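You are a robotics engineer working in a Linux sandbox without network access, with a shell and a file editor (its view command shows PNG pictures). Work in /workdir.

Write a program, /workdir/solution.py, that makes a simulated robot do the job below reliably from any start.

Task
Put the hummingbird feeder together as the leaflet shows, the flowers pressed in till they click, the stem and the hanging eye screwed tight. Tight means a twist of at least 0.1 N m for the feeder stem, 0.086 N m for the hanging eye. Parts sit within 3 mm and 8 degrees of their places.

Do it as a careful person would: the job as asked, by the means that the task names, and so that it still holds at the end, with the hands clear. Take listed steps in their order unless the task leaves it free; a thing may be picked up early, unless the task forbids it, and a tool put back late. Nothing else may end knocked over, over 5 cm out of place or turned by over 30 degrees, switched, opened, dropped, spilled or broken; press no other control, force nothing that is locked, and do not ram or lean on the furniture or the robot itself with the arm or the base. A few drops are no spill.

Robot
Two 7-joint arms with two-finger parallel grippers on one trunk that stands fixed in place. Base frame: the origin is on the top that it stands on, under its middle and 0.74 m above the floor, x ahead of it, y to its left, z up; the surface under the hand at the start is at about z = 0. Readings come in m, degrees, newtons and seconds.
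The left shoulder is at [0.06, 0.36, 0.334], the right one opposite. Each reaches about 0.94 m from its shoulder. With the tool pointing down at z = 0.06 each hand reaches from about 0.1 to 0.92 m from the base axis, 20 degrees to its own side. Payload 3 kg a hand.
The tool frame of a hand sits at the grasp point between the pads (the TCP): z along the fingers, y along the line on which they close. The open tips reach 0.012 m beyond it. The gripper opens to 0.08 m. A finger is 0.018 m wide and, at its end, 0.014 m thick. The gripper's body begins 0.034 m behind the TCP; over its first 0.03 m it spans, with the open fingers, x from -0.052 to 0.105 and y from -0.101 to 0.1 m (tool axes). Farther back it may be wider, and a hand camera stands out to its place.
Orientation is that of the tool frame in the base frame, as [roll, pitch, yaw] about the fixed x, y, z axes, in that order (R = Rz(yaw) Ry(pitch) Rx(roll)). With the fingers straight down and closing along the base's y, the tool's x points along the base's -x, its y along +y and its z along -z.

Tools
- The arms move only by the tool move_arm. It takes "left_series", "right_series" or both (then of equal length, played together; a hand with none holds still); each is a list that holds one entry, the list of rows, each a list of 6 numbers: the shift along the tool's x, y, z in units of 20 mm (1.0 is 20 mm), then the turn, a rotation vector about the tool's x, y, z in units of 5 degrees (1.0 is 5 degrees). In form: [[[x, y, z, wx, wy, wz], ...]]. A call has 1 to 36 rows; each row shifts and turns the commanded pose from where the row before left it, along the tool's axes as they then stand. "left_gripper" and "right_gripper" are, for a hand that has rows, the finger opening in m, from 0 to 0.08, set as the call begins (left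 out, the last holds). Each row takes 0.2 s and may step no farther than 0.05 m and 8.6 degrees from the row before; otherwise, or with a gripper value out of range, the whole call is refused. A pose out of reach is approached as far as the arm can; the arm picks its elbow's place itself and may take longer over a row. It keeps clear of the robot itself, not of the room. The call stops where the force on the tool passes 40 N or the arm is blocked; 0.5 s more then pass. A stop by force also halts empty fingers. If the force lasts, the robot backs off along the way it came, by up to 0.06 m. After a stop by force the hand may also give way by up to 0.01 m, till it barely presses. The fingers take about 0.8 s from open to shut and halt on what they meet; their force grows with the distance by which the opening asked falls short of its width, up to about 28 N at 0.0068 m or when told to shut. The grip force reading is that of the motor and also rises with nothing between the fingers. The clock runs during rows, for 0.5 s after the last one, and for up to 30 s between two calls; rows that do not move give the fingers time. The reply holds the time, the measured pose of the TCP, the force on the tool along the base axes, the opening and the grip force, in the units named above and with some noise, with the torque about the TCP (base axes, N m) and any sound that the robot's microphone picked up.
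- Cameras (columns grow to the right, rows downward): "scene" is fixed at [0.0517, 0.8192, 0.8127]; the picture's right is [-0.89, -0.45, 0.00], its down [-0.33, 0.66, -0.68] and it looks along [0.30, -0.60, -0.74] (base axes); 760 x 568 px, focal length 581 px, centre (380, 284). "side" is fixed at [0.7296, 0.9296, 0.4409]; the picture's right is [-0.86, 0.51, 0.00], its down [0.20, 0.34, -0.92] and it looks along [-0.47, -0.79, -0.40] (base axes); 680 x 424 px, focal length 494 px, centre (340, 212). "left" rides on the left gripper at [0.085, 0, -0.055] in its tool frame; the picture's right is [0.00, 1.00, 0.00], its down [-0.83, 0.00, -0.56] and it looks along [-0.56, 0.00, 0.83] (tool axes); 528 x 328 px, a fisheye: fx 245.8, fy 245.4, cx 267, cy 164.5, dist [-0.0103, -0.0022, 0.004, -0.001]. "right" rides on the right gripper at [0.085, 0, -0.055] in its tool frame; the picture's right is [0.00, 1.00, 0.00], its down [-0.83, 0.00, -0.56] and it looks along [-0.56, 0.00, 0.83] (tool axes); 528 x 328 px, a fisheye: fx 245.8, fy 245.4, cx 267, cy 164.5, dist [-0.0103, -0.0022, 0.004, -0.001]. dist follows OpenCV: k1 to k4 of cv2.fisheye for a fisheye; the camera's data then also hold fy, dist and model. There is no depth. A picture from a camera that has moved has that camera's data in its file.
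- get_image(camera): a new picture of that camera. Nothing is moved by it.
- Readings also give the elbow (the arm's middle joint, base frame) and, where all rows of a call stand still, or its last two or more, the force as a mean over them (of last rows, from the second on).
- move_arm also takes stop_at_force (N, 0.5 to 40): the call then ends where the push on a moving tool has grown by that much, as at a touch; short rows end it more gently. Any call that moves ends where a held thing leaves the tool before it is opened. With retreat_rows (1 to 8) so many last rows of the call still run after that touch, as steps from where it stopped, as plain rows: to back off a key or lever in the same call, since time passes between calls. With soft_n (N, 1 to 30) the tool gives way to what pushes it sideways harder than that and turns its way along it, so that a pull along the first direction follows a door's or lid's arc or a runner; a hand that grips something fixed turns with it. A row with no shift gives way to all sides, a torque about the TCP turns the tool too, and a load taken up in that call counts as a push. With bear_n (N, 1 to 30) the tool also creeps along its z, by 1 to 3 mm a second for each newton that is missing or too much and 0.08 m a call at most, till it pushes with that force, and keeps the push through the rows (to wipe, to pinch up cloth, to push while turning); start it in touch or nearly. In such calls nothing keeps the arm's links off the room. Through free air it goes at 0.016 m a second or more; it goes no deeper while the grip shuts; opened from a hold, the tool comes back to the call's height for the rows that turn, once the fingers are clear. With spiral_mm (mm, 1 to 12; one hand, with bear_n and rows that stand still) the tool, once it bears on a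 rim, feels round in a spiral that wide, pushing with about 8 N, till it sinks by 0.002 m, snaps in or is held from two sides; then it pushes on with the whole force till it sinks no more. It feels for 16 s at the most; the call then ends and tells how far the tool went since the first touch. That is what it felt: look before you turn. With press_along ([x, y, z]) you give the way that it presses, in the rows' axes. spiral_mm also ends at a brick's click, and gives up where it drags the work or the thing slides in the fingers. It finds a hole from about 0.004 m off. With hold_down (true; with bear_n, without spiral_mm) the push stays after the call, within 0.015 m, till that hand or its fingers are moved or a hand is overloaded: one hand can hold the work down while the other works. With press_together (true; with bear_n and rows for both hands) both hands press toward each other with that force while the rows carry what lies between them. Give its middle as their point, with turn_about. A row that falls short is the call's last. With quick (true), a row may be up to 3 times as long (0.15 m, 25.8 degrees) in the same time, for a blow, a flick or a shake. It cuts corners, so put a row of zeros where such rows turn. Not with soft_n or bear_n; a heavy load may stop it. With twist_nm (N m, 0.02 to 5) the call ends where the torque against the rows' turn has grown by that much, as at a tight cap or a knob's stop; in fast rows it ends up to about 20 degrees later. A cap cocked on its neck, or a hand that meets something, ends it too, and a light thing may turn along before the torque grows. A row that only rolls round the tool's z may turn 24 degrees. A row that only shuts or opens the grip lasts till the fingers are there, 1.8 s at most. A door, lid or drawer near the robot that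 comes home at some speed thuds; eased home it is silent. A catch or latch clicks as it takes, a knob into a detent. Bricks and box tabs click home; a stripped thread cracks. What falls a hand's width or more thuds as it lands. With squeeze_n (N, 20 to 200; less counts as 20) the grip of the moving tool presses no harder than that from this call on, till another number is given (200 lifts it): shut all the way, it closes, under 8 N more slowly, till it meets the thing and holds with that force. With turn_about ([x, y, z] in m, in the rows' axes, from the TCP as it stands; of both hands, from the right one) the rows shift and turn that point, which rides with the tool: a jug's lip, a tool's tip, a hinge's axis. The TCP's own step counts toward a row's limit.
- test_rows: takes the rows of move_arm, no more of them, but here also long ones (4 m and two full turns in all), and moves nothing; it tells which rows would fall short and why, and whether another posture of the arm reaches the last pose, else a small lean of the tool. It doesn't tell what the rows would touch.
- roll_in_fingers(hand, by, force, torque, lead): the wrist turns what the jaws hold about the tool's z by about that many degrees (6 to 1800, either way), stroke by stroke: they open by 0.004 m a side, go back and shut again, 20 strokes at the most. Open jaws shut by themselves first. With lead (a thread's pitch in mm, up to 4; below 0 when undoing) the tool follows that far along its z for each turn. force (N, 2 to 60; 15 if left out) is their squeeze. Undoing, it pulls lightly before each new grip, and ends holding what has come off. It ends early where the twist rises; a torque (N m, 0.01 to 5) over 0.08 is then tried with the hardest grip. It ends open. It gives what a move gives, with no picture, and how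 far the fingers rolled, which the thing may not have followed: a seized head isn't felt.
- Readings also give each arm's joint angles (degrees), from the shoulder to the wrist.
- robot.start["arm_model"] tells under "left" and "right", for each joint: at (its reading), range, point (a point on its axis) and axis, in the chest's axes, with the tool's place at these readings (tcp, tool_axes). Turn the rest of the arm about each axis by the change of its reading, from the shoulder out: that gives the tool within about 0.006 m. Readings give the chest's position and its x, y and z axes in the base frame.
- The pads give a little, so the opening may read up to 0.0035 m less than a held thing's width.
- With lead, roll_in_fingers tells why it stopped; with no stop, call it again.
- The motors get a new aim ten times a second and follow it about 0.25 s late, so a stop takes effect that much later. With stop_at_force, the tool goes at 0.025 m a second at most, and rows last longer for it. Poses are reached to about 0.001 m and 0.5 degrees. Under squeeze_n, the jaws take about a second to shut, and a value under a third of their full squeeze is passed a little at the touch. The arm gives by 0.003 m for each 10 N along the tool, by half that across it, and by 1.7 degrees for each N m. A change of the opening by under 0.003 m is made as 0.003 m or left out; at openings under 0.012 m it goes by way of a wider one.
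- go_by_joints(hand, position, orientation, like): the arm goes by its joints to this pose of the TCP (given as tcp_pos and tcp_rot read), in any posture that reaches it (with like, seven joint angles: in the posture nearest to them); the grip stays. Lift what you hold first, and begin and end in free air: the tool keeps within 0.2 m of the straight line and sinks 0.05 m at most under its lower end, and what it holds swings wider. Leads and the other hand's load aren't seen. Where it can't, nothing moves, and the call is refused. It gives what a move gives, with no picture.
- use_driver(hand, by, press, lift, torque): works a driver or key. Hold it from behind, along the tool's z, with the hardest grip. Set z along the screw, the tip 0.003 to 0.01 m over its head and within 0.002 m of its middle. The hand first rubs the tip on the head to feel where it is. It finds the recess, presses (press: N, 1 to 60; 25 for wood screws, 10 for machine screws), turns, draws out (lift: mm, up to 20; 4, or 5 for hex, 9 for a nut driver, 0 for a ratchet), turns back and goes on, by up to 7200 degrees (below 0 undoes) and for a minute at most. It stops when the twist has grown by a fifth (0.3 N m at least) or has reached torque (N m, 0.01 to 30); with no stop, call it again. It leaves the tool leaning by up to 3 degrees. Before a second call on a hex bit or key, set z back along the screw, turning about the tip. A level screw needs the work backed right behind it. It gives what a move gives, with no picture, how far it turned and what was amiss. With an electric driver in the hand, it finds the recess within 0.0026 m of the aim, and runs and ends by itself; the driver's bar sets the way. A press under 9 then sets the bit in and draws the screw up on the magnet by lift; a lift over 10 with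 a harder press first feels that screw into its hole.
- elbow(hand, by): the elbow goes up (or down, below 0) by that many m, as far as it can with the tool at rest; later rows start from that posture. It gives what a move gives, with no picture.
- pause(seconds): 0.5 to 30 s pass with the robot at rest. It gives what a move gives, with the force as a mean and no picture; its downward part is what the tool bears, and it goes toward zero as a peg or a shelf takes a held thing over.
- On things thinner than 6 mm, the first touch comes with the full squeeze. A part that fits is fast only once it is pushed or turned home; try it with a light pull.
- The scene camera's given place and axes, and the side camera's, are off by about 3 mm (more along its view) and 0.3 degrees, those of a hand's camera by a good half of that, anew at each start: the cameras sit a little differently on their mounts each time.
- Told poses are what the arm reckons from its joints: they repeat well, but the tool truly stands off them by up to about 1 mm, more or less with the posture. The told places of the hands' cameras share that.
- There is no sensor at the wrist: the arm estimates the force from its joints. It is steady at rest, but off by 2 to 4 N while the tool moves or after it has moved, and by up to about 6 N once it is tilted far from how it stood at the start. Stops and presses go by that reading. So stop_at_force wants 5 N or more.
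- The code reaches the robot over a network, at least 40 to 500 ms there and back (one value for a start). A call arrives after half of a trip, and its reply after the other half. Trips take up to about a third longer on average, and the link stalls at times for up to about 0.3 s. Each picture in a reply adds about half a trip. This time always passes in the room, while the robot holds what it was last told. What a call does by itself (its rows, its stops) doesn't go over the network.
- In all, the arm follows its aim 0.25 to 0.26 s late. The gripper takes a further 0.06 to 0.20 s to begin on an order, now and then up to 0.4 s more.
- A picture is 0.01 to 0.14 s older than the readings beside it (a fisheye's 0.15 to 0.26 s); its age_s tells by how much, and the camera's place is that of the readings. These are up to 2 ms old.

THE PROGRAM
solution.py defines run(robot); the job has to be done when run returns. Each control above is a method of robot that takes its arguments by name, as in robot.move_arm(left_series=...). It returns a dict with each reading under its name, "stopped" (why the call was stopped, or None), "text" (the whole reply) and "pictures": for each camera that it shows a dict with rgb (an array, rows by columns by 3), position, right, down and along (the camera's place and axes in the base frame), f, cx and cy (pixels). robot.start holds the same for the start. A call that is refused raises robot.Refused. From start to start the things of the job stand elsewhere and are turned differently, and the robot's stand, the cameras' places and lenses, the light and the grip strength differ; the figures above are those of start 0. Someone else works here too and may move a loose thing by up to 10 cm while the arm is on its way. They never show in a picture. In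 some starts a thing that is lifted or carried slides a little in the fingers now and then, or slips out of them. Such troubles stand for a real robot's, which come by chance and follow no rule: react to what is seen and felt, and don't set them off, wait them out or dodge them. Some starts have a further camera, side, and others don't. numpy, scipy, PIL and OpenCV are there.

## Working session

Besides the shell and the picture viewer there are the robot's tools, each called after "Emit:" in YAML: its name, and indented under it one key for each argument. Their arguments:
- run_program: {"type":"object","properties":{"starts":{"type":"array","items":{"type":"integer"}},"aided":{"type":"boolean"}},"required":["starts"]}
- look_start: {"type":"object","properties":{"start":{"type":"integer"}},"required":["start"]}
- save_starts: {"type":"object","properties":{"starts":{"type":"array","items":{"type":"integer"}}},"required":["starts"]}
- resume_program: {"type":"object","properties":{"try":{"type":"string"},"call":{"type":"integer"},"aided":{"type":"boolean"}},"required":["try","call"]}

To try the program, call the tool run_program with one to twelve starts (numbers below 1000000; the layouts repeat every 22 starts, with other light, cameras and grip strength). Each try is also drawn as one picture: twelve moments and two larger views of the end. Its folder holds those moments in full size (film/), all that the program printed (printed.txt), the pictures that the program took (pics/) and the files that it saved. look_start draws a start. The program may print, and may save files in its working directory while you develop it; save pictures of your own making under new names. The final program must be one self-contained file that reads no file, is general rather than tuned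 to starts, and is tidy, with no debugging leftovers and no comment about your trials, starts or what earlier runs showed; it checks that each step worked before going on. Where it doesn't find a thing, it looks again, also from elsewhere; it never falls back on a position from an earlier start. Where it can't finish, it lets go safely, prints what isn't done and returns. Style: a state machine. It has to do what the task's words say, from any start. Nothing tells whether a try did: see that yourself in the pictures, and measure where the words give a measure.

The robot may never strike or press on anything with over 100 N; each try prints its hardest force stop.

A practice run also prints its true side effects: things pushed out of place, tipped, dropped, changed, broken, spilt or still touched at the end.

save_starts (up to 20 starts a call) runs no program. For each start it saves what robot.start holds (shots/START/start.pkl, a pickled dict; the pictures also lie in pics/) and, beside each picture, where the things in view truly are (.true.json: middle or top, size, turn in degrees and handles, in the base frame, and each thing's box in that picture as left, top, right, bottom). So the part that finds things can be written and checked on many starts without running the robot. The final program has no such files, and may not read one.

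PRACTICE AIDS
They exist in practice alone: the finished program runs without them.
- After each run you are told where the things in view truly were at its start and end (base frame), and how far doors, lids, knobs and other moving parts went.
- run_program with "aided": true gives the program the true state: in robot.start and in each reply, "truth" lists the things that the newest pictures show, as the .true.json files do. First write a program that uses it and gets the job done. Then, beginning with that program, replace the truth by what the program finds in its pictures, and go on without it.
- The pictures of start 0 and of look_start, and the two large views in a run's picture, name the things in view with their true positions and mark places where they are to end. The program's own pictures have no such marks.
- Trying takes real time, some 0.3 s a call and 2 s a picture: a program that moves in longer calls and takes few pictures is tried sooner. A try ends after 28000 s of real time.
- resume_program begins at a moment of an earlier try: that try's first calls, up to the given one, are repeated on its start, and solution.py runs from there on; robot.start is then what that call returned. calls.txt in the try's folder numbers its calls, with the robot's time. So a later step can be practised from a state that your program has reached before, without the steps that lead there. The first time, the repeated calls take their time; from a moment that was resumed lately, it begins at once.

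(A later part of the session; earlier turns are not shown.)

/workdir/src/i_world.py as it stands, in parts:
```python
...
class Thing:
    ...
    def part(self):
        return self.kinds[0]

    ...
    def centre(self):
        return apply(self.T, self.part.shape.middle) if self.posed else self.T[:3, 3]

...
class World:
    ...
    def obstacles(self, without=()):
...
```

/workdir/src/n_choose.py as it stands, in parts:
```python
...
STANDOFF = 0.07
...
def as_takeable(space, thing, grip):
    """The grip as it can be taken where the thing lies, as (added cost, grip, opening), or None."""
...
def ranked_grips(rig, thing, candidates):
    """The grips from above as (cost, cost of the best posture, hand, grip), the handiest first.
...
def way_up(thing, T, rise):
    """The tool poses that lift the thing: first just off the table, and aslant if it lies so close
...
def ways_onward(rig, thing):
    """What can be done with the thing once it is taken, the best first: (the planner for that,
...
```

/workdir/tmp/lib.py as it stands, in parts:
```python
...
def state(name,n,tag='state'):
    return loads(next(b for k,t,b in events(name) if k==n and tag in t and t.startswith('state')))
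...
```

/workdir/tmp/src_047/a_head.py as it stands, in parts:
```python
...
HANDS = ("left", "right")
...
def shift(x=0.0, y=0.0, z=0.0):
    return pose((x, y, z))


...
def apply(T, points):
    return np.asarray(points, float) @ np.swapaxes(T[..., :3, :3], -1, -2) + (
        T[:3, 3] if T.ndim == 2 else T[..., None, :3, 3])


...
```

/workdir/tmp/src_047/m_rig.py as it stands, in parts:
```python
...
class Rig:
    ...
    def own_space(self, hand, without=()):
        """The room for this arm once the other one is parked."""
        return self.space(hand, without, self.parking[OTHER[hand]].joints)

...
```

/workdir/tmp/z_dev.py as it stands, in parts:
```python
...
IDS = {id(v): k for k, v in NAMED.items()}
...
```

```bash
cd /workdir; sed -n 316,408p src/p_job.py; cat tmp/lib.py
```

```text
            other = max([other] + [slid(*guess) for guess in SLIDES], key=Fit.merit)
        if other.merit() > 1.3 * fit.merit() and other.supports.max() > 0.4:
            fit, load.taken = other, inv(tool) @ other.T
        if fit.supports.max() > 0.4:
            load.T = inv(tool) @ fit.T
        return fit

    def put_down(self):
        """Lays the part down in the open, from where it can be taken in a better way."""
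        rig, arms, hand, load = self.rig, self.arms, self.hand, self.load
        plan = plan_laying(rig, self.step, hand, load)
        if plan is None:
            raise Setback(f"there is no room to lay the {load.thing.part.name} down")
        rig.park(OTHER[hand])
        rig.travel(hand, plan.reach)
        arms.line(hand, moved(plan.T, UP * 0.015))
        arms.line(hand, plan.T, stop_at_force=8)
        arms.grip(hand, plan.opening)
        rig.load[hand] = self.world.stuck = None
        thing = self.thing = load.thing
        thing.T = arms.tool(hand) @ load.T
        if thing.small:
            thing.T, thing.posed = pose(thing.centre), False
        self.world.loose.append(thing)
        rig.layings.append(thing.centre[:2])
        arms.line(hand, arms.aim[hand] @ shift(z=-WITHDRAW))
        arms.line(hand, moved(arms.aim[hand], UP * 0.03), opening=WIDE_OPEN)
        return State.INSPECT

    def hand_over(self):
        """Passes the part to the other hand, which takes it by its upper end."""
        rig, arms, giver, load = self.rig, self.arms, self.hand, self.load
        plan = plan_meeting(rig, self.step, giver, load)
        if plan is None:
            return State.PUT_DOWN
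        taker = plan.hand
        rig.park(taker)
        rig.travel(giver, plan.giving)
        rig.travel(taker, plan.reach)
        for back in (0.03, 0.0):
            fit = self.find_load([rig.look(taker), rig.look(giver)])
            if fit.supports.max() < 0.4:
                raise Setback(f"the {load.thing.part.name} cannot be made out in the hand")
            T = fit.T @ plan.grip.T
            if not arms.line(taker, T @ shift(z=-back), opening=plan.opening, stop_at_force=8):
                raise Setback(f"the fingers met something at the {load.thing.part.name}")
        arms.shut(taker)
        if not -4 * MM < arms.opening(taker) - plan.grip.width < 3 * MM:
            raise Setback(f"the fingers missed the {load.thing.part.name}")
        arms.grip(giver, load.width + 9 * MM)
        rig.load[giver] = None
        rig.load[taker] = Load(load.thing, inv(arms.tool(taker)) @ fit.T, arms.opening(taker))
        self.hand = taker
        arms.line(giver, arms.aim[giver] @ shift(z=-STANDOFF))
        arms.grip(giver, WIDE_OPEN)
        rig.check_hold(taker)
        self.find_load([rig.look(taker), rig.look(giver)])
        return State.RAKE if self.world.stuck else State.ALIGN

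    def seat_pose(self, height):
        """The tool pose that holds the part so far above its seat."""
        seat = self.world.base(self.step) @ self.seating.place
        if self.step.spins is ANY_SPIN:
            held = self.arms.tool(self.hand) @ self.load.T
            seat = seat @ turn(2, heading((inv(seat) @ held)[:, 0]))
        return moved(seat @ inv(self.load.T), UP * height)

    def align(self):
        """Brings the part over its place; both cameras tell how it stands to that place."""
        rig, arms, world, step, hand = self.rig, self.arms, self.world, self.step, self.hand
        self.seating = plan_seat(rig, step, hand, self.load)
        if self.seating is None:
            return State.HAND_OVER
        rig.park(OTHER[hand])
        rig.travel(hand, self.seating.reach)
        entry = moved(world.base(step) @ self.seating.place, UP * (step.depth + 3 * MM))[:3, 3]
        if step.thread:
            arms.wind(hand, entry, min(20 - arms.wrist_room(hand, -1), -1))
        self.watch(entry)
        for height in (HOVER, 0.008):
            arms.line(hand, self.seat_pose(step.depth + height))
            rig.check_hold(hand)
            self.measure()
        arms.line(hand, self.seat_pose(step.depth + 3 * MM))
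        return State.INSERT

    def watch(self, entry):
        """Puts the other hand's camera where it sees the point from the side."""
        rig, hand = self.rig, self.hand
        space = rig.space(OTHER[hand])
        way = [self.seat_pose(z) for z in np.linspace(self.seating.slide, self.step.depth + HOVER, 4)]
        holder = [body for T in way for body in hand_shapes(T, self.seating.opening)]
        space.other_hand += holder + [(PALM, way[0] @ shift(z=-WITHDRAW))]
import glob,pickle,time,sys,json
for _f in sorted(glob.glob('/workdir/src/[a-y]_*.py')): exec(compile(open(_f).read(),_f,'exec'))
from PIL import Image
np.set_printoptions(precision=3,suppress=True,linewidth=200)
def save(rows,name='/workdir/tmp/v.png'):
    R=[]
    for r in rows:
        h=max(i.shape[0] for i in r); R.append(np.hstack([np.pad(i,((0,h-i.shape[0]),(0,2),(0,0))) for i in r]))
    w=max(r.shape[1] for r in R)
    Image.fromarray(np.vstack([np.pad(r,((0,2),(0,w-r.shape[1]),(0,0))) for r in R])).save(name)
def grid(ims,cols,name='/workdir/tmp/v.png'): save([ims[i:i+cols] for i in range(0,len(ims),cols)],name)
def overlay(view,shape,T,size=300,half=None,blockers=(),text='',cue=None):
    rows=contour_rows(shape,T,view,blockers,2)
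    c=view.project(apply(T,shape.middle))
    uv=view.project(rows[:,:3])
    if half is None: half=max(np.abs(uv-c).max()+6,12) if len(uv) else 60
    s=size/(2*half); M=np.array([[s,0,size/2-s*c[0]],[0,s,size/2-s*c[1]]])
    src=(255*(view.rgb/255)**0.8) if cue is None else np.dstack([view.cue(cue)*255]*3)
    im=cv2.warpAffine(src.astype(np.uint8),M,(size,size),flags=cv2.INTER_CUBIC)
    for p,r in zip(uv,rows):
        q=(M@[*p,1]*16).round().astype(int)
        cv2.circle(im,tuple(q),14,(0,255,0) if r[7]>0.3 and abs(r[6])<1 else (0,80,255),-1,cv2.LINE_AA,4)
    cv2.putText(im,text,(2,12),0,0.42,(255,255,255),1)
    return im
def start(n): return pickle.load(open(f'/workdir/shots/{n}/start.pkl','rb'))
def data(name): 
    D=pickle.load(open(f'/workdir/runs/{name}/shots.pkl','rb')); return D

def mkview(s):
    h=s['hand'];o=HANDS[h=='left'];T=s['pose'][h]
    bl=[(PALM_BODY,T)]+[(FINGER_SHADOW,T@F) for F in finger_poses(s['gap'][h])]+hand_shapes(s['pose'][o],s['gap'][o])+FIXTURES
    return View(s['pic'],T@s['mount'],bl,np.concatenate([robot_balls(k,s['q'][k],0.08)[0] for k in HANDS]))
exec(open('/workdir/tmp/z_dev.py').read())
def events(name):
    f=open(f'/workdir/runs/{name}/events.pkl','rb'); E=[]
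    try:
        while True: E.append(pickle.load(f))
    except EOFError: return E
def state(name,n,tag='state'):
    return loads(next(b for k,t,b in events(name) if k==n and tag in t and t.startswith('state')))
def showfits(name,calls,size=220,cols=6):
    ims=[]
    for k,t,b in events(name):
        if t=='fit' and k in calls:
            fits,views,bl=loads(b)
            for f in fits:
                for v in views[:2]: ims.append(overlay(v,f.shape,f.T,size,blockers=list(bl)+[(o.shape,o.T) for o in fits if o is not f],text=str(k)))
    grid(ims,cols)
exec(open('/workdir/tmp/fake.py').read())
def survey_views(name):
    """the views of the first survey, rebuilt from the saved pictures"""
    E=events(name); return loads(next(b for k,t,b in E if t=='survey'))
def pic_view(name,file,job):
    def cam(f):
        j=json.load(open(f'/workdir/runs/{name}/pics/{f}.json')); return j,pose(j['position'],np.array([j['right'],j['down'],j['along']]).T)
    h=file.split('_')[1]; first=state(name,0); j0,C0=cam('000_'+h); j,C=cam(file)
    T=C@inv(C0)@first.arms.tool(h); T=pose(T[:3,3],Rotation.from_matrix(T[:3,:3]).as_matrix())
    j['rgb']=np.array(Image.open(f'/workdir/runs/{name}/pics/{file}.png').convert('RGB'))
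    return View(j,T@job.arms.mount[h],[(PALM_BODY,T),*FIXTURES,*((FINGER_SHADOW,T@F) for F in finger_poses(0.08))])
def hand_pics(name): return [f[:-4] for f in sorted(os.listdir(f'/workdir/runs/{name}/pics')) if f.endswith(('left.png','right.png')) and not f.startswith('000')]
```

```bash
cd /workdir; grep -v "  fit" runs/048_start606/log.txt | awk '$1>=225 && $1<=400' | cut -c1-220 | head -90; cat tmp/z_dev.py
```

```text
# ---- dev harness
import pickle, time, io, base64, zlib, traceback, os
np.set_printoptions(precision=2, suppress=True, linewidth=200)
NAMED = {k: v for k, v in list(globals().items()) if isinstance(v, (Shape, Part))}
for _p in (PERCHES, FLOWERS, COVERS, STEMS, GUARDS, BEADS, MOATS, EYES):
    NAMED.update({f"{_p.name}#{i}": g for i, g in enumerate(_p.grips)})
for _k, _t in (("stemthread", STEM_THREAD), ("eyethread", EYE_THREAD)):
    NAMED.update({f"{_k}#{i}": g for i, g in enumerate(_t.running + _t.firm)})
NAMED.update({f"step{i}": s for i, s in enumerate(STEPS)}); NAMED.update({f"state{s.name}": s for s in State})
CLASSES = {k: v for k, v in list(globals().items()) if isinstance(v, type) and v.__module__ == Job.__module__}
NAMED.update(CLASSES)
IDS = {id(v): k for k, v in NAMED.items()}
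class _P(pickle.Pickler):
    def persistent_id(self, o):
        if DEV.get("robot") is not None and o is DEV["robot"]: return "robot"
        if id(o) in IDS: return IDS[id(o)]
        if isinstance(o, View): return ("view", dict(o.__dict__, rgb=o.rgb.astype(np.uint8), cues={}))
        if isinstance(o, dict) and "pictures" in o and o["pictures"]: return ("dict", {k: v for k, v in o.items() if k != "pictures"})
class _U(pickle.Unpickler):
    def persistent_load(self, k):
        if k == "robot": return DEV.get("robot")
        if isinstance(k, tuple):
            if k[0] == "dict": return k[1]
            v = View.__new__(View); v.__dict__.update(k[1]); v.rgb = v.rgb.astype(np.float32); return v
        return NAMED[k]
def dumps(o): f = io.BytesIO(); _P(f).dump(o); return f.getvalue()
def loads(b): return _U(io.BytesIO(b)).load()
DEV = dict(n=0, t=0, job=None)
def log(*a):
    if DEV.get("robot") is None: return print(*a)
    with open("log.txt", "a") as f: print(f"[{DEV['n']} {DEV['t']:.0f}s]", *a, file=f)
def keep(tag, o):
    if DEV.get("robot") is None: return
    with open("events.pkl", "ab") as f: pickle.dump((DEV["n"], tag, dumps(o)), f)
_call = Arms.call
def _logged(self, control, **kw):
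    try: r = _call(self, control, **kw)
    except Setback as e:
        log("REFUSED", e, kw.get("hand"), self.joints(kw["hand"]) if "hand" in kw else "", np.round(kw.get("like", 0))); raise
    DEV["n"] += 1; DEV["t"] = r.get("t", DEV["t"])
    if r.get("truth"): DEV["truth"] = r["truth"]
    if control == "test_rows" and "fall short" in r["text"]: log("TEST", r["text"][:200])
    if control not in ("get_image", "test_rows"):
        h = kw.get("hand") or next((x for x in HANDS if x + "_series" in kw), None)
        opts = {k: (round(v, 4) if isinstance(v, float) else v) for k, v in kw.items() if k not in ("hand", "position", "orientation", "like") and "series" not in k}
        extra = {k: v for k, v in r.items() if k not in ("t", "text", "pictures", "truth", "stopped") and "joints allow" not in k and not any(k.endswith(e) for e in ("tcp_pos", "tcp_rot", "ft_force", "wrist_torque", "finger_gap", "gripper_force", "joint angles", "elbow", "mean force")) and not k.startswith("chest")}
        with open("moves.txt", "a") as f:
            print(DEV["n"], control, h or "", opts, *((np.array(r[h + "_tcp_pos"]) * 1000, "F", np.array(r[h + "_ft_force"]), "M", np.array(r[h + "_wrist_torque"]), "gap %.1f" % (r[h + "_finger_gap"] * 1000), r[h + "_gripper_force"]) if h else ()), (r["stopped"] or "")[:70], extra or "", file=f)
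        with open("texts.txt", "a") as f: print(DEV["n"], r.get("text"), file=f)
    return r
Arms.call = _logged
_refine = refine
def refine(fits, views, blockers=(), *a, **k):
    r = _refine(fits, views, blockers, *a, **k)
    job = DEV["job"]
    if job and job.state.name in ("ALIGN", "CHECK", "FETCH", "HAND_OVER", "INSERT", "START_THREAD", "SCREW", "RELEASE", "RAKE", "TIGHTEN", "CHECK_SCREW") and fits[0].stiffness[0, 0] != 1 / (8 * MM):
        log("  fit", *(f"| {IDS.get(id(f.shape))} d{f.drift()[:3] * 1000} r{np.degrees(f.drift()[3:])} sup{f.supports} n{f.counts}" for f in fits))
        keep("fit", (fits, views, blockers))
    return r
def _wrap(name):
    inner = getattr(Job, name)
    def method(self):
        keep("state " + name, self); c = time.process_time()
        try:
            nxt = inner(self)
        except Exception as e:
            DEV.setdefault("setbacks", []).append(f"{DEV['n']} {name}: {e}")
            log(name.upper(), "SETBACK", e, "" if isinstance(e, Setback) else traceback.format_exc()); raise
        log(name.upper(), "->", nxt.name, (self.thing.part.name, self.thing.centre.round(3), "tilt %.0f" % angle(self.thing.T[:3, 2], UP)) if name == "inspect" and self.thing else (self.hand if name == "fetch" else ""), "cpu %.0f" % (time.process_time() - c))
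        return nxt
    setattr(Job, name, method)
def instrument():
    for s in State:
        if hasattr(Job, s.name.lower()): _wrap(s.name.lower())
_survey = World.survey
def _survey2(self, views, *a, **k):
    keep("survey", views); r = _survey(self, views, *a, **k)
    log("  survey", [(t.part.name[-6:], *(t.centre[:2] * 1000).round().astype(int).tolist()) for t in self.loose]); return r
World.survey = _survey2
SNAP = None
def run(robot):
    DEV["robot"] = robot; instrument()
    if SNAP:
        DEV["n"] = SNAP[0]; job = loads(zlib.decompress(base64.b64decode(SNAP[1]))); job.arms.readings.update(robot.start)
    else:
        job = Job(robot)
    DEV["job"] = job
    try:
        job.run()
    except Exception:
        log(traceback.format_exc()); print(traceback.format_exc()[-400:])
    keep("state end", job)
    print("seated", len(job.world.seated), "t %.0f" % DEV["t"], "cpu %.0f" % time.process_time(), [x[:70] for x in DEV.get("setbacks", [])[:5]], len(DEV.get("setbacks", [])))

_play = Arms.play
def _play2(self, hand, poses, opening=None, **o):
    ok = _play(self, hand, poses, opening, **o)
    if ok and DEV.get("robot") is not None:
        D = self.tool(hand) @ inv(poses[-1])
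        with open("moves.txt", "a") as f: print("      off aim", (self.tool(hand)[:3, 3] - poses[-1][:3, 3]) * 1000, np.degrees(rotvec(D[:3, :3])), file=f)
    return ok
Arms.play = _play2


def _yaws(self, tag):
    if not (DEV.get("robot") is not None and DEV["robot"].start.get("truth")): return
    keep_ = self.arms.reply, self.arms.resting
    self.arms.call('get_image', camera='scene'); self.arms.reply, self.arms.resting = keep_
    y = {t['name'].split()[-1]: (t['yaw'], t['centre']) for t in DEV['truth'] if t['name'] in ('feeder basin', 'feeder stem', 'hanging eye')}
    s = ['TRUE', tag]
    if 'basin' in y: s += ['basin %.1f' % y['basin'][0], 'off', (np.array(y['basin'][1][:2]) - self.world.basin[:2, 3]) * 1000, 'dyaw %.1f' % wrap(y['basin'][0] - heading(self.world.basin[:, 0]), 90)]
    if 'stem' in y and 'basin' in y: s += ['stem-basin %.1f z %.4f' % (wrap(y['stem'][0] - y['basin'][0]), y['stem'][1][2])]
    if 'eye' in y and 'stem' in y and self.step.part is EYES: s += ['eye-stem %.1f z %.4f' % (wrap(y['eye'][0] - y['stem'][0]), y['eye'][1][2])]
    log(*s)
_stroke = Job.stroke
def _stroke2(self, axis, degrees, push, **o):
    if self.state is State.START_THREAD: _yaws(self, 'engage')
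    r = _stroke(self, axis, degrees, push, **o)
    _yaws(self, 'stroke %.0f/%.0f grip %.0f' % (r, degrees, self.arms.readings[self.hand + '_gripper_force'])); return r
Job.stroke = _stroke2
```

```bash
cd /workdir; grep -v "  fit" runs/048_start606/log.txt | sed -n '1,400p' | awk -F'[][ ]' '$2>=215 && $2<=420' | cut -c1-200 | head -70; cat src/e_room.py
```

```text
[228 369s] ALIGN -> INSERT  cpu 2
[229 371s] INSERT -> RELEASE  cpu 0
[232 375s] RELEASE -> CHECK  cpu 0
[235 376s] CHECK -> CHOOSE  cpu 0
[235 376s] CHOOSE -> INSPECT  cpu 0
[246 395s] INSPECT -> FETCH ('perch', array([ 0.12, -0.46,  0.01]), 'tilt 36') cpu 2
[246 395s] FETCH -> MAKE_ROOM right cpu 0
[246 395s] MAKE_ROOM -> INSPECT  cpu 0
[253 408s] INSPECT -> FETCH ('feeder stem', array([ 0.56, -0.61,  0.04]), 'tilt 0') cpu 2
[264 427s] FETCH -> RAKE right cpu 4
[274 449s] RAKE -> PUT_DOWN  cpu 2
[281 460s] PUT_DOWN -> INSPECT  cpu 0
[288 469s] INSPECT -> CHOOSE ('feeder stem', array([ 0.56, -0.61,  0.04]), 'tilt 0') cpu 1
[288 469s] CHOOSE -> INSPECT  cpu 0
[294 483s] INSPECT SETBACK the perch cannot be made out 
[298 490s] RECOVER -> SURVEY  cpu 0
[321 524s]   survey [(' cover', 211, -10), (' guard', 447, 1), ('r stem', 559, -611), ('perch', 202, -440), ('flower', 500, -465), ('flower', 359, -112), ('flower', 171, -636), ('flower', 421, 170), (
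[321 524s] SURVEY -> CHOOSE  cpu 9
[321 524s] CHOOSE -> INSPECT  cpu 0
[328 545s] INSPECT -> FETCH ('perch', array([ 0.2 , -0.44,  0.01]), 'tilt 36') cpu 2
[328 545s] FETCH -> MAKE_ROOM right cpu 0
[328 545s] MAKE_ROOM -> CHOOSE  cpu 0
[328 545s] CHOOSE -> INSPECT  cpu 0
[334 554s] INSPECT -> FETCH ('perch', array([ 0.2 , -0.44,  0.01]), 'tilt 36') cpu 2
[334 554s] FETCH -> MAKE_ROOM right cpu 0
[334 554s] MAKE_ROOM -> INSPECT  cpu 0
[341 565s] INSPECT -> FETCH ('feeder stem', array([ 0.56, -0.61,  0.04]), 'tilt 0') cpu 2
[352 582s] FETCH -> PUT_DOWN right cpu 1
[358 591s] PUT_DOWN -> INSPECT  cpu 0
[365 600s] INSPECT -> CHOOSE ('feeder stem', array([ 0.56, -0.67,  0.04]), 'tilt 0') cpu 1
[365 600s] CHOOSE -> INSPECT  cpu 0
[371 613s] INSPECT -> FETCH ('perch', array([ 0.2 , -0.44,  0.01]), 'tilt 36') cpu 2
[371 613s] FETCH -> MAKE_ROOM right cpu 0
[371 613s] MAKE_ROOM -> INSPECT  cpu 0
[378 624s] INSPECT -> FETCH ('feeder stem', array([ 0.56, -0.67,  0.04]), 'tilt 0') cpu 1
[389 637s] FETCH -> PUT_DOWN right cpu 1
[395 646s] PUT_DOWN -> INSPECT  cpu 0
[402 655s] INSPECT -> CHOOSE ('feeder stem', array([ 0.56, -0.73,  0.04]), 'tilt 0') cpu 1
[402 655s] CHOOSE -> INSPECT  cpu 0
[408 668s] INSPECT -> FETCH ('perch', array([ 0.2 , -0.44,  0.01]), 'tilt 36') cpu 2
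[408 668s] FETCH -> MAKE_ROOM right cpu 0
[408 668s] MAKE_ROOM -> INSPECT  cpu 0
[415 679s] INSPECT -> FETCH ('feeder stem', array([ 0.56, -0.73,  0.04]), 'tilt 0') cpu 1


# --------------------------------------------------------------------------------------------
# The room: what stands where, and how much space the robot has
# --------------------------------------------------------------------------------------------

WIDE_OPEN = 0.08
HORIZON = 0.05

FOOT = Shape("pale", [Solid([(x, s * y, z) for s in (-1, 1) for x, y, z in (
    (72, 30, 0), (50, 62, 0), (0, 85, 0), (-110, 97, 0), (-155, 70, 0), (-155, 70, 15),
    (-110, 97, 15), (-110, 60, 85), (72, 25, 60), (40, 60, 60), (0, 75, 60), (55, 22, 142),
    (22, 55, 142), (-22, 55, 142), (-55, 22, 142))])], spacing=50)
MAST = Shape("dark", [lathe([(52, 0), (52, 48)], 12), box((-90, 55), (-35, 35), (48, 105)),
                      Solid(np.concatenate([circle(20, 100, 8), circle(20, 900, 8, (-148, 0))]))],
             spacing=50)
FIXTURES = [(MAST, np.eye(4)), *((FOOT, shift(SHOULDER[0], y)) for y in (-0.36, 0.36))]

# Balls (x, y, z, radius in mm) that cover each link of the right arm, in the link's frame.
LINK_BALLS = [
    [(0, 0, -170, 60), (0, 0, -120, 62), (0, -30, -55, 62), (0, -70, 0, 62), (0, -20, 0, 62)],
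    [(0, 0, 30, 62), (0, 0, 70, 62), (0, -60, 30, 60), (0, -120, 0, 62), (0, -170, 0, 62)],
    [(0, 0, -100, 62), (20, 10, -50, 58), (82, 60, 0, 56), (82, 20, 0, 56)],
    [(0, 0, 20, 56), (0, 0, 60, 56), (-45, 30, 30, 56), (-82, 60, 0, 58), (-82, 100, 0, 60)],
    [(0, 0, -220, 60), (0, 50, -180, 50), (0, 80, -140, 36), (0, 85, -105, 36), (0, 88, -65, 38),
     (0, 72, 0, 58), (0, 45, 0, 58)],
    [(0, 0, 0, 52), (45, 0, 0, 50), (88, 30, 0, 52), (88, -10, 0, 50)],
    [(0, 0, 70, 50), (0, 58, 82, 32), (0, -58, 82, 32)]]
BALL_LINK = np.repeat(np.arange(7), [len(balls) for balls in LINK_BALLS])
ARM_BALLS = {"right": np.concatenate(LINK_BALLS) * MM}
ARM_BALLS["left"] = ARM_BALLS["right"] @ MIRROR

PALM_BODY = Shape("pale", [Solid([(s * x, t * y, z) for s in (-1, 1) for t in (-1, 1) for x, y, z in
                                  ((20, 98, -34), (23, 102, -40), (31, 102, -100))])], spacing=50)
PALM = Shape("pale", [
    *PALM_BODY.solids, box((-54, -25), (-17, 17), (-82, -44)), box((75, 112), (-17, 17), (-85, -47)),
    Solid([(x, y, z) for y in (-8, 8) for x, z in ((28, -98), (28, -80), (80, -78), (80, -60))]),
    lathe([(45, -150), (45, -100)], 12)], spacing=9)
PALM_BALLS = np.array([*((0, y, -54, 28) for y in range(-80, 81, 20)),
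                       *((0, y, -78, 36) for y in range(-72, 73, 24)),
                       (-38, 0, -63, 28), (93, 0, -66, 30), (52, 0, -80, 17)]) * MM
FINGER = Shape("dark", [
    box((-9, 9), (0, 14), (-7, 12)),
    Solid([(x, y, z) for x in (-10, 10) for y, z in ((3, -7), (16, -7), (3, -34), (27, -34))])],
    spacing=3.5)
FINGER_SHADOW = Shape("dark", [Solid([(x, y, z) for x in (-11, 12) for y, z in (
    (-0.3, -36), (-0.3, 12.5), (15, 12.5), (29, -36))])], spacing=50)
FINGER_BALLS = np.array([(0, 7, 2, 14), (0, 13, -20, 18)]) * MM

# The robot itself keeps these balls of a hand this far from the axes of its shoulders.
GUARDED_BALLS = np.array([(0, -74, -52, 34), (0, 74, -52, 34), (86, 0, -71, 29), (0, 0, -64, 58),
                          (0, -24, -2, 22), (0, 24, -2, 22)]) * MM
SHOULDER_BERTH = 0.102
# What a hand holds meets the arm this far from those axes, although there is nothing to be seen.
SLEEVE = 0.1


def finger_poses(opening):
    return [turn(2, a) @ shift(y=opening / 2) for a in (0, 180)]


def hand_shapes(T, opening):
    return [(PALM, T), *((FINGER, T @ F) for F in finger_poses(opening))]


def as_balls(points, radius):
    return np.column_stack([points, np.full(len(points), radius)])


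def carried(T, balls):
    """The balls where this pose, or each of a stack of poses, puts them."""
    centres = apply(T, balls[:, :3])
    return np.concatenate([centres, np.broadcast_to(balls[:, 3:], centres.shape[:-1] + (1,))], -1)


@lru_cache
def hand_skin(opening):
    """Points all over the hand; those of the palm carry a margin."""
    return np.concatenate([as_balls(PALM.cloud, 3 * MM),
                           *(as_balls(apply(F, FINGER.cloud), 0) for F in finger_poses(opening))])


def robot_balls(hand, joints, opening, load=None):
    """The balls of the arm, and those of the hand with its load (shape, pose in the tool)."""
    frames = link_frames(hand, joints)
    arm = [carried(frames[..., link, :, :], ARM_BALLS[hand][BALL_LINK == link])
           for link in range(7)]
    balls = [PALM_BALLS, *(carried(F, FINGER_BALLS) for F in finger_poses(opening))]
    if load:
        balls.append(as_balls(apply(load[1], thinned(load[0].cloud, 0.02)), 8 * MM))
    return np.concatenate(arm, axis=-2), carried(frames[..., 7, :, :], np.concatenate(balls))


def ball_gap(a, b):
    """The least gap between two sets of balls."""
    square_sum = (np.sum(a[..., :3] ** 2, axis=-1)[..., :, None]
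                  + np.sum(b[..., :3] ** 2, axis=-1)[..., None, :])
    apart = np.sqrt(np.maximum(square_sum - 2 * a[..., :3] @ np.swapaxes(b[..., :3], -1, -2), 0))
    return (apart - a[..., :, None, 3] - b[..., None, :, 3]).min(axis=(-1, -2))


def shape_gap(balls, obstacles):
    """The least gap between the balls and any of the (shape, pose) pairs, up to the horizon."""
    centres, radii = balls[..., :3].reshape(-1, 3), balls[..., 3].reshape(-1)
    gap = np.full(len(radii), HORIZON)
    low, high = centres.min(axis=0), centres.max(axis=0)
    reach = HORIZON + radii.max()
    for shape, T in obstacles:
        corners = apply(T, shape.corners)
        start, end = corners.min(axis=0) - reach, corners.max(axis=0) + reach
        if (start < high).all() and (end > low).all():
            near = np.flatnonzero(((centres > start) & (centres < end)).all(axis=1))
            if len(near):
                gap[near] = np.minimum(
                    gap[near], shape.distance(apply(inv(T), centres[near])) - radii[near])
    return gap.reshape(balls.shape[:-1]).min(axis=-1)


def shoulder_gap(T):
    """How much nearer to a shoulder's axis the robot would let the tool come."""
    x, y, z, radius = np.moveaxis(carried(T, GUARDED_BALLS), -1, 0)
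    offsets = [x - SHOULDER[0], np.abs(y) + SHOULDER[1], np.maximum(z - 0.25, 0)]
    return (np.linalg.norm(offsets, axis=0) - radius).min(axis=-1) - SHOULDER_BERTH


def sleeve_gap(balls):
    """How much nearer to a shoulder's axis the middles of these balls can come."""
    return np.hypot(balls[..., 0] - SHOULDER[0],
                    np.abs(balls[..., 1]) + SHOULDER[1]).min(axis=-1) - SLEEVE


class Space:
    """The obstacles that one arm has to keep clear of."""

    def __init__(self, hand, obstacles, wall, other_arm, other_hand):
        self.hand, self.obstacles, self.wall = hand, list(obstacles), wall
        self.other_arm, self.other_hand = other_arm, list(other_hand)

    def room_gap(self, balls, more=()):
        level = np.minimum(balls[..., 2], self.wall - balls[..., 0]) - balls[..., 3]
        return np.minimum(level.min(axis=-1),
                          shape_gap(balls, FIXTURES + self.obstacles + self.other_hand + list(more)))

    def hand_gap(self, poses, opening, more=()):
        """The space round the hand itself, to about a millimetre."""
        return self.room_gap(carried(np.asarray(poses), hand_skin(opening)), more)

    def arm_gap(self, joints, opening, load=None, whole=True):
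        """The space round the arm, roughly; unless whole, the hand may come close to things."""
        arm, hand = robot_balls(self.hand, joints, opening, load)
        moving, forearm = arm[..., BALL_LINK >= 2, :], arm[..., BALL_LINK >= 4, :]
        both = np.concatenate([moving, hand], axis=-2)
        gaps = [self.room_gap(both) if whole else self.room_gap(moving) - 0.01,
                ball_gap(both, self.other_arm) - 0.01,
                ball_gap(hand, arm[..., BALL_LINK <= 4, :]),
                ball_gap(forearm, arm[..., BALL_LINK <= 1, :]) + 0.008,
                shoulder_gap(tool_pose(self.hand, joints)) + 0.004]
        if load:
            gaps.append(sleeve_gap(hand[..., len(PALM_BALLS) + 2 * len(FINGER_BALLS):, :]) + 0.004)
        return np.min(gaps, axis=0)

    def crowding(self, joints):
        """A cost for postures that bring the arm near the other one."""
        arm, hand = robot_balls(self.hand, joints, WIDE_OPEN)
        return 12 * np.maximum(0.12 - ball_gap(np.concatenate([arm, hand], axis=-2),
                                               self.other_arm), 0)
```

```bash
cd /workdir; export OMP_NUM_THREADS=1 OPENBLAS_NUM_THREADS=1; cat > tmp/t90.py <<'E'
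exec(open('/workdir/tmp/lib.py').read())
job=state('048_start606',334,'fetch'); rig=job.rig; w=job.world; th=job.thing
print(th.centre, th.T[:3,:3])
for t in w.loose: print(t.part.name,t.centre)
print([ (n,type(o)) for n,o in w.__dict__.items()])
obs=w.obstacles([th])
for s,T in obs:
    c=apply(T,s.corners); 
    if np.linalg.norm(c.mean(0)[:2]-th.centre[:2])<0.35: print(IDS.get(id(s)),c.min(0),c.max(0))
for onward,cands,enough in ways_onward(rig,th):
    C=cands(); R=ranked_grips(rig,th,C); spaces={h:rig.own_space(h,[th]) for h in HANDS}
    n=[0,0,0]
    for cost,posture,hand,grip in R:
        room=as_takeable(spaces[hand],th,grip)
        if room is None: continue
        n[0]+=1
        T=th.T@room[1].T
        reach=rig.reach(spaces[hand],T@shift(z=-STANDOFF),[T,*way_up(th,T,0.07)])
        n[1]+=reach is not None
    print(onward.__name__,len(C),len(R),n)
# plan view
import matplotlib
E
python tmp/t90.py 2>&1 | tail -40; ls runs/048_start606/pics | awk -F_ '$1>=320 && $1<=334'
```

```text
[ 0.2  -0.44  0.01] [[ 0.14 -0.99  0.09]
 [ 0.79  0.17  0.59]
 [-0.59 -0.01  0.81]]
feeder cover [ 0.21 -0.01  0.01]
rain guard [0.45 0.   0.04]
feeder stem [ 0.56 -0.61  0.04]
perch [ 0.2  -0.44  0.01]
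feeding flower [ 0.5  -0.47  0.01]
feeding flower [ 0.36 -0.11  0.01]
feeding flower [ 0.17 -0.64  0.01]
feeding flower [0.42 0.17 0.01]
feeding flower [ 0.22 -0.54  0.01]
bead [0.31 0.17 0.01]
bead [0.47 0.23 0.01]
feeding flower [ 0.24 -0.56  0.04]
[('leaflet', <class 'numpy.ndarray'>), ('block', <class 'numpy.ndarray'>), ('basin', <class 'numpy.ndarray'>), ('ends', <class 'tuple'>), ('loose', <class 'list'>), ('seated', <class 'list'>), ('clicked_ports', <class 'list'>), ('stuck', <class 'NoneType'>)]
BLOCK [ 0.23 -0.65  0.  ] [ 0.43 -0.37  0.03]
BASIN [ 0.25 -0.35  0.  ] [ 0.45 -0.15  0.06]
PERCH [ 0.23 -0.27  0.01] [ 0.27 -0.22  0.05]
PERCH [ 0.43 -0.28  0.01] [ 0.47 -0.23  0.05]
PERCH [ 0.33 -0.17  0.01] [ 0.38 -0.13  0.05]
LUMP [ 0.47 -0.49  0.  ] [ 0.53 -0.44  0.04]
LUMP [ 0.14 -0.66  0.  ] [ 0.2  -0.61  0.04]
LUMP [ 0.19 -0.57  0.  ] [ 0.25 -0.51  0.04]
LUMP [ 0.21 -0.59  0.03] [ 0.27 -0.53  0.07]
plan_seat 26 0 [0, 0, 0]
plan_meeting 244 2 [0, 0, 0]
plan_laying 546 50 [0, 0, 0]
Traceback (most recent call last):
  File "/workdir/tmp/t90.py", line 22, in <module>
    import matplotlib
ModuleNotFoundError: No module named 'matplotlib'
324_right.json
324_right.png
329_right.json
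329_right.png
332_right.json
332_right.png
```

```bash
cd /workdir; cat src/i_world.py; cat src/f_plan.py
```

```text
# --------------------------------------------------------------------------------------------
# What is known about the table
# --------------------------------------------------------------------------------------------

SMALL_PARTS = {"red": ((PERCHES,), 30 * MM), "brass": ((FLOWERS, EYES), 21 * MM),
               "green": ((BEADS, MOATS), 34 * MM)}
LUMP = Shape("dark", [lathe([(30, -12), (30, 28)], 10)], spacing=20)
UNSEEN = Shape("dark", [box((130, 800), (-1000, 1000), (0, 160)), Solid(
    [(x, y, z) for y in (-1000, 1000) for x, z in ((520, 0), (640, 270), (800, 270), (800, 0))])],
    spacing=300)
NEXT_TABLE = Shape("dark", [box((-300, 900), (0, 600), (0, 250))], spacing=300)


class Thing:
    """A part at a pose, or, unless posed, just a patch of colour that may be one of some kinds.
    A part on a thread is not fast till it is tight; it has so many degrees yet to turn."""

    def __init__(self, kinds, T, posed=True):
        self.kinds, self.T, self.posed = kinds, T, posed
        self.fast, self.to_turn = True, 0.0

    @property
    def part(self):
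        return self.kinds[0]

    @property
    def centre(self):
        return apply(self.T, self.part.shape.middle) if self.posed else self.T[:3, 3]

    @property
    def small(self):
        return self.part not in (COVERS, GUARDS, STEMS)

    def body(self):
        return self.part.shape if self.posed else LUMP, self.T


class World:
    """The poses of the leaflet, the block and the basin, the loose parts and the seated ones, and
    the loose part that is stuck where no hand can take it, while room is being made for it."""

    def __init__(self):
        self.leaflet = self.block = self.basin = None
        self.ends = None
        self.loose, self.seated, self.clicked_ports = [], [], []
        self.stuck = None

    @property
    def wall(self):
        return 0.76 if self.leaflet is None else self.leaflet[0, 3] + LEAFLET_DEPTH * MM + 0.01

    def count(self, part):
        return sum(thing.part is part and thing.fast for thing in self.seated)

    def steps_left(self):
        return [step for step in STEPS if self.count(step.part) < len(step.places)]

    def wanted(self, kinds):
        return tuple(part for part in kinds if any(step.part is part for step in self.steps_left()))

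    def base(self, step):
        """The pose of what the part of this step goes on."""
        return next(T for shape, T in self.feeder() if shape is step.base)

    def feeder(self):
        return [(BASIN, self.basin)] + [thing.body() for thing in self.seated]

    def handle(self):
        """The part by which the whole feeder can be moved."""
        return next((thing for part in (MOATS, STEMS, COVERS) for thing in self.seated
                     if thing.part is part), Thing((BASINS,), self.basin))

    def free_places(self, step):
        taken = [thing.T[:3, 3] for thing in self.seated if thing.part is step.part]
        return [place for place in step.places if all(
            np.linalg.norm(apply(self.base(step), place[:3, 3]) - p) > 0.02 for p in taken)]

    def seat(self, thing, step):
        """Counts the loose thing as seated if it lies in one of the step's free places; a flower
        only in a port where it was heard to click."""
        places = [place for place in self.free_places(step) if step.part is not FLOWERS
                  or any(gap_between(place, port)[0] < MM for port in self.clicked_ports)]
        for place, spin in product(places, step.spins):
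            seat = self.base(step) @ place @ spin
            off = inv(seat) @ thing.T
            if step.spins is ANY_SPIN:
                seat = seat @ turn(2, heading(off[:, 0]))
            apart = apply(thing.T, step.part.shape.middle) - apply(seat, step.part.shape.middle)
            if np.linalg.norm(apart) < 3 * MM and gap_between(seat, thing.T)[1] < 8:
                thing.T = seat
                self.loose.remove(thing)
                self.seated.append(thing)
                return True
        return False

    def over_basin(self, xy):
        return np.linalg.norm(xy - self.basin[:2, 3], axis=-1) < 0.076

    def known(self, without=()):
        """The (shape, pose) of everything whose pose is known. The basin counts as solid unless
        what is left out lies in it."""
        hollow = not self.count(COVERS) and any(
            thing in without and thing.small and self.over_basin(thing.centre[:2])
            for thing in self.loose)
        fixed = [(LEAFLET, self.leaflet), (BLOCK, self.block),
                 (HOLLOW_BASIN if hollow else BASIN, self.basin)]
        return [(shape, T) for shape, T in fixed if T is not None and shape not in without] + [
            thing.body() for thing in self.seated + self.loose
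            if thing.posed and thing not in without]

    def obstacles(self, without=()):
        found = self.known(without) + [thing.body() for thing in self.loose
                                       if not thing.posed and thing not in without]
        if self.ends is None:
            return found + [(UNSEEN, np.eye(4))]
        if any(shape is HOLLOW_BASIN for shape, _ in found):
            found.append((BASIN_BOTTOM, self.basin))
        return found + [(NEXT_TABLE, shift(y=self.ends[0] - 0.7)),
                        (NEXT_TABLE, shift(y=self.ends[1] + 0.1))]

    def ground(self, xy):
        """The height of what a loose part lies on at these places."""
        points = np.concatenate([xy, np.full(np.shape(xy)[:-1] + (1,), 0.01)], axis=-1)
        z = np.zeros(points.shape[:-1])
        if self.block is not None:
            z[BLOCK.distance(apply(inv(self.block), points)) < 0] = BLOCK_TOP * MM
        z[self.over_basin(xy)] = (BASIN_RIM + COVER_PLATE if self.count(COVERS) else BASIN_FLOOR) * MM
        return z

    def move_feeder(self, D, point):
        """Moves the basin and all that is seated on it as D moves that point of the feeder; it
        stays level and on the table."""
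        former = self.basin
        self.basin = moved(wound(former, point, -heading(D[:, 0])), apply(D, point) - point)
        self.basin[2, 3] = np.clip(self.basin[2, 3], -MM, MM)
        for thing in self.seated:
            thing.T = self.basin @ inv(former) @ thing.T

    def chart(self, views, colour=None, without=(), **region):
        """A chart of the robot's own table, without the leaflet and the known things of a colour."""
        hidden = [(shape, T) for shape, T in self.known(without)
                  if shape.colour == colour or shape is LEAFLET]
        roof = [thing.body() for thing in self.seated if thing.part is GUARDS and colour]
        chart = Chart(views, hidden + roof, **region)
        chart.valid = (chart.xy[..., 1] > self.ends[0]) & (chart.xy[..., 1] < self.ends[1])
        for shape, T in hidden:
            if shape in (LEAFLET, BLOCK, COVER):
                chart.valid &= ~chart.covered(shape, T, T[2, 3] + 2 * MM, 8 * MM)
        return chart

    def survey(self, views):
        """Finds everything anew in views of the whole table."""
        self.loose, self.leaflet, self.block = [], None, None
        self.ends = table_ends(Chart(views))
        chart = self.chart(views)
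        self.leaflet, self.block = (fit.T if fit else None
                                    for fit in (find_leaflet(chart), find_block(chart)))
        chart = self.chart(views)
        self.locate_feeder(chart)
        self.look_into_seat(views)
        used = [thing.part for thing in self.seated + self.loose]
        if COVERS not in used:
            self.add(COVERS, find_cover(chart))
        if GUARDS not in used:
            self.add(GUARDS, find_guard(self.chart(views, "red"), self.known()))
        if all(thing.fast for thing in self.seated):
            for thing in self.lost_perches(views):
                self.seated.remove(thing)
        if STEMS not in used:
            chart = self.chart(views, "brass")
            self.add(STEMS, find_standing_stem(chart, self.ground, self.known())
                     or find_lying_stem(chart, self.ground, self.known()))
        self.restock(views)

    def add(self, part, fit):
        if fit:
            self.loose.append(Thing((part,), fit.T))

    def look_into_seat(self, views):
        """The next part may have slipped from the fingers right onto the stem."""
        for step in self.steps_left()[:1]:
            if step.base is STEM:
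                fit = best_fit(step.part.shape, [self.base(step) @ step.places[0]], views,
                               self.known(), (2, 2, 3, 2, 2, 2))
                if fit.support > 0.55:
                    self.add(step.part, fit)
                    self.seat(self.loose[-1], step)

    def locate_feeder(self, chart):
        T = None if self.count(COVERS) else find_basin(chart)
        if T is None and len(self.seated) > 2:
            T = find_covered_basin(chart)
        if T is None:
            raise Setback("the basin is not to be seen")
        if self.basin is None:
            self.basin = frame(T[:3, 3], UP, T[:3, 1])
        self.move_feeder(self.feeder_motion(T), self.basin[:3, 3])
        if self.count(COVERS):
            self.follow_feeder(chart.views)

    def feeder_motion(self, T):
        """How the basin has moved if it is seen at this pose. It looks the same after a quarter
        turn, and is likelier to have been taken along clockwise than the other way."""
        likely = self.basin @ turn(2, -20)
        return min(T @ QUARTERS, key=lambda T: gap_between(T, likely)[1]) @ inv(self.basin)

    def follow_feeder(self, views):
        """Corrects the pose of the feeder by its cover and perches; tells by how many degrees it
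        has turned clockwise."""
        blockers = [body for body in self.known() if body[0] not in (BASIN, COVER, PERCH)]
        for spins in ((0, 6, 12), range(0, 90, 6)):
            fit = best_fit(COVER_AND_PERCHES, [self.basin @ turn(2, -a) for a in spins], views,
                           blockers)
            if fit.support > 0.55:
                break
        if fit.support < 0.3:
            raise Setback("the feeder cannot be made out")
        D = self.feeder_motion(fit.T)
        self.move_feeder(D, apply(self.basin, COVER_AND_PERCHES.middle))
        return -heading(D[:, 0])

    def lost_perches(self, views):
        """The seated perches that these views do not show in their sockets, unless the cover or
        the guard lies over them."""
        discs = [thing.centre for thing in self.loose if thing.part in (COVERS, GUARDS)]
        bare = [thing for thing in self.seated if thing.part is PERCHES
                and all(np.linalg.norm(disc - thing.centre) > 0.095 for disc in discs)]
        return [thing for thing in bare if best_fit(
            PERCH, [thing.T], views, self.known([thing]), (2, 2, 1, 2, 2, 3)).support < 0.4]

    def restock(self, views, middle=None, radius=0.13):
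        """Lists the patches of colour that no known thing explains, all over the table or round
        a point, and strikes off the small things that are plainly gone."""
        region = {} if middle is None else dict(low=middle[:2] - radius - 0.04,
                                                high=middle[:2] + radius + 0.04)

        def within(point):
            return middle is None or np.linalg.norm((point - middle)[:2]) < radius

        for thing in self.loose:
            thing.kinds = self.wanted(thing.kinds) or thing.kinds
        for colour, (kinds, size) in SMALL_PARTS.items():
            kinds = self.wanted(kinds)
            if not kinds:
                continue
            small = [thing for thing in self.loose if thing.part in kinds and within(thing.centre)]
            chart = self.chart(views, colour, small, **region)
            z = self.ground(chart.xy) + 0.012
            image = chart.map(colour, z, 3)
            for thing in small:
                if chart.area(image, thing.centre, 0.7 * size) < 25 and all(
                        view.seen(thing.centre[None], self.known([thing]))[0] for view in views):
                    self.loose.remove(thing)
            listed = [thing for thing in self.loose if thing.part in kinds]
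            for spot in filter(within, chart.spots(image, z, size)):
                if all(np.linalg.norm((thing.centre - spot)[:2]) > size for thing in listed):
                    self.loose.append(Thing(kinds, pose(spot), posed=False))
                    continue
                thing = min(listed, key=lambda thing: np.linalg.norm((thing.centre - spot)[:2]))
                if not thing.posed:
                    thing.T = pose(spot)

    def identify(self, thing, views):
        """Finds out what the thing is and how it lies; tells whether the views show that. Unless
        they show it well, it may still be of its other kinds."""
        blockers = self.known([thing])
        ground = float(self.ground(thing.centre[:2]))
        fits = [find_pose(part, thing.centre, views, blockers, ground, [thing.T][:thing.posed])
                for part in thing.kinds]
        fit, part = max(zip(fits, thing.kinds), key=lambda pair: pair[0].score * pair[0].support)
        if fit.support < (0.4 if fit.purities.mean() > 0.3 else 0.7):
            return False
        sure = fit.support > 0.6 and fit.purities.mean() > 0.5
        thing.kinds = (part, *(other for other in thing.kinds if other is not part and not sure))
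        thing.T, thing.posed = self.rested(part, fit.T), True
        self.loose = [other for other in self.loose if other.posed or thing.small
                      or shape_gap(as_balls([other.centre], 0), [thing.body()]) > 0.01]
        return True

    def rested(self, part, T):
        """The pose, made level and set on the ground if it is nearly so."""
        about = pose(part.shape.middle)
        if part is BEADS and T[2, 2] < 0:
            T = T @ about @ FLIP @ inv(about)
        if angle(T[:3, 2], UP * np.sign(T[2, 2])) < {PERCHES: 0, STEMS: 0, BEADS: 15}.get(part, 5):
            T = frame(apply(T, part.shape.middle), UP * np.sign(T[2, 2]), T[:3, 1]) @ inv(about)
        corners = apply(T, part.shape.corners)
        lowest = corners[np.argmin(corners[:, 2])]
        drop = lowest[2] - self.ground(lowest[:2])
        return moved(T, -UP * drop) if abs(drop) < 3 * MM else T


# --------------------------------------------------------------------------------------------
# Postures and ways
# --------------------------------------------------------------------------------------------

TRAVEL_GAP = 0.02


def between(A, B, step=0.02, turn_step=8.0):
    """The poses along the straight way from A to B, without A."""
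    distance, degrees = gap_between(A, B)
    count = int(max(distance / step, degrees / turn_step)) + 1
    return [blend(A, B, k / count) for k in range(1, count + 1)]


def posture_cost(joints):
    """Low for postures that are far from the joints' limits and from a flip of the wrist."""
    return (0.002 * np.maximum(25 - joint_margin(joints), 0) ** 2
            + 0.003 * np.maximum(20 - joints[..., 5], 0) ** 2
            + 0.006 * np.abs(joints[..., 2]) + 0.003 * np.abs(joints[..., 4])
            + 0.02 * np.maximum(np.abs(joints[..., 4]) - 100, 0)
            + 0.01 * np.maximum(np.abs(joints[..., 0]) - 90, 0))


class Reach:
    """The posture in which the arm starts on a straight way, and what it costs."""

    def __init__(self, joints, cost):
        self.joints, self.cost = joints, cost


def find_reach(space, now, start, ends, opening, load=None, extra_cost=None, least=0.004):
    """A posture at the start pose, in free air, from which the tool can go straight through the
    end poses. None if there is none."""
    options = postures(space.hand, start)
    if not len(options):
        return None
    cost = posture_cost(options) + 0.003 * np.abs(options - now).max(axis=1)
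    if extra_cost:
        cost += extra_cost(options)
    order = np.argsort(cost)[:60]
    options, cost = options[order], cost[order]
    gap = space.arm_gap(options, opening, load)
    crowding = space.crowding(np.linspace(options, (options + now) / 2, 3)).max(axis=0)
    cost += np.where(gap > least, 20 * np.maximum(0.03 - gap, 0) + crowding, np.inf)
    poses = [T for A, B in zip([start] + ends, ends) for T in between(A, B, 0.03, 15)]
    for _ in range(4):
        best = np.argmin(cost)
        if np.isinf(cost[best]):
            break
        if not poses:
            return Reach(options[best], cost[best])
        track = follow(space.hand, options[best], poses)
        if track is not None and space.arm_gap(track, opening, whole=False).min() > 0.004:
            return Reach(options[best], cost[best] + posture_cost(track).max())
        cost[np.abs(options - options[best]).max(axis=1) < 15] = np.inf
    return None


def find_route(space, start, goal, opening, load=None, refused=()):
    """Postures that lead from start to goal in free air, the goal last, without the legs that
    the robot has refused. None if there are none."""
    hand, random = space.hand, np.random.default_rng(0)
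    ends = np.array([start, goal])
    end_gaps = space.arm_gap(ends, opening, load)

    def free(a, b):
        count = int(np.abs(b - a).max() / 2.5) + 2
        steps = np.linspace(a, b, count)
        near = np.abs(steps[:, None] - ends).max(axis=2)
        needed = np.minimum(TRAVEL_GAP, (end_gaps - 0.003 + 0.001 * near).min(axis=1))
        return not is_refused(a, b) and all(
            (space.arm_gap(steps[k::4], opening, load) > needed[k::4]).all()
            for k in (2, 0, 1, 3) if k < count)

    def is_refused(a, b):
        return any(np.abs(leg - pair).max() < 15 for leg in refused for pair in ([a, b], [b, a]))

    def raised(joints):
        T = tool_pose(hand, joints)
        track = follow(hand, joints, [moved(T, UP * z) for z in np.arange(0.03, 0.31, 0.03)])
        return [] if track is None else [q for q in track[2::3] if elbow_is_up(q)]

    if free(start, goal):
        return [goal]
    trees = [[[end]] + [[end, q] for q in raised(end) if free(end, q)] for end in ends]
    pairs = sorted(((a, b) for a in trees[0] for b in trees[1]), key=lambda p: len(p[0] + p[1]))
    way = next((a + b[::-1] for a, b in pairs if free(a[-1], b[-1])), None)
    for attempt in range(300):
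        if way:
            break
        side = attempt % 2
        aim = np.clip((start + goal) / 2 + random.normal(0, 25 + attempt / 6, 7),
                      JOINT_RANGE[:, 0] + 10, JOINT_RANGE[:, 1] - 10)
        branch = min(trees[side], key=lambda path: np.linalg.norm(path[-1] - aim))
        aim = branch[-1] + (aim - branch[-1]) * min(1, 40 / np.abs(aim - branch[-1]).max())
        if elbow_is_up(aim) and aim[5] > 0 and free(branch[-1], aim):
            trees[side].append(branch + [aim])
            other = min(trees[1 - side], key=lambda path: np.linalg.norm(path[-1] - aim))
            if free(aim, other[-1]):
                way = (branch + [aim] + other[::-1])[::1 - 2 * side]
    if not way:
        return None
    route, at = [], 0
    while at < len(way) - 1:
        at = next((k for k in range(len(way) - 1, at + 1, -1) if free(way[at], way[k])), at + 1)
        route.append(way[at])
    return route


def short_legs(hand, start, goal):
    """Cuts a move of the joints into legs on which the tool strays little from a straight line."""
    points = tool_pose(hand, np.linspace(start, goal, 11))[:, :3, 3]
    stray = np.linalg.norm(points - np.linspace(points[0], points[-1], 11), axis=1).max()
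    if stray < 0.12 and min(points[0, 2], points[-1, 2]) - points[:, 2].min() < 0.03:
        return [goal]
    middle = (start + goal) / 2
    return short_legs(hand, start, middle) + short_legs(hand, middle, goal)


def viewing_pose(point, distance, yaw, slant):
    """The tool pose whose camera sees the point from that far, on a line that leans from the
    vertical by slant and runs along yaw. The tool stays nearer to upright than that line."""
    off_centre = np.clip(0.5 * (slant - CAMERA_SLANT), -14, 14)
    R = turn(2, yaw) @ turn(1, CAMERA_SLANT + off_centre - slant) @ DOWN
    line = (turn(2, yaw) @ turn(1, -slant))[:3, 2]
    return moved(R, point + distance * line - apply(R, CAMERA_MOUNT[:3, 3]))


def likeness(eye, point, views):
    """A cost for looking at the point from nearly the same side as one of these views does."""
    return sum(0.05 * max(35 - angle(eye - point, view.eye - point), 0) for view in views)


def find_view(space, now, point, choices, screens, penalty=None, extra_cost=None):
    """A posture from which the camera sees the point past the screens (shape, pose). The choices
    are (distance, slant, cost); penalty rates the camera's place."""
    options = []
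    for distance, slant, cost in choices:
        for yaw in range(0, 360, 20):
            T = viewing_pose(point, distance, yaw, slant)
            eye = apply(T, CAMERA_MOUNT[:3, 3])
            options.append((cost + (penalty(eye) if penalty else 0), T, eye))
    best = None
    for cost, T, eye in sorted(options, key=lambda option: option[0]):
        if np.isinf(cost) or (best and cost + 0.3 > best.cost):
            break
        sight = as_balls(np.linspace(eye, point + 0.012 * unit(eye - point), 50), 0.0)
        clear = min(shape_gap(sight, FIXTURES + screens), ball_gap(sight, space.other_arm))
        if clear < 0 or space.room_gap(carried(T, PALM_BALLS)) < TRAVEL_GAP:
            continue
        cost += 60 * max(0.012 - clear, 0)
        reach = find_reach(space, now, T, [], WIDE_OPEN, None, extra_cost, least=0.015)
        if reach and (best is None or reach.cost + cost < best.cost):
            best = Reach(reach.joints, reach.cost + cost)
    return best
```

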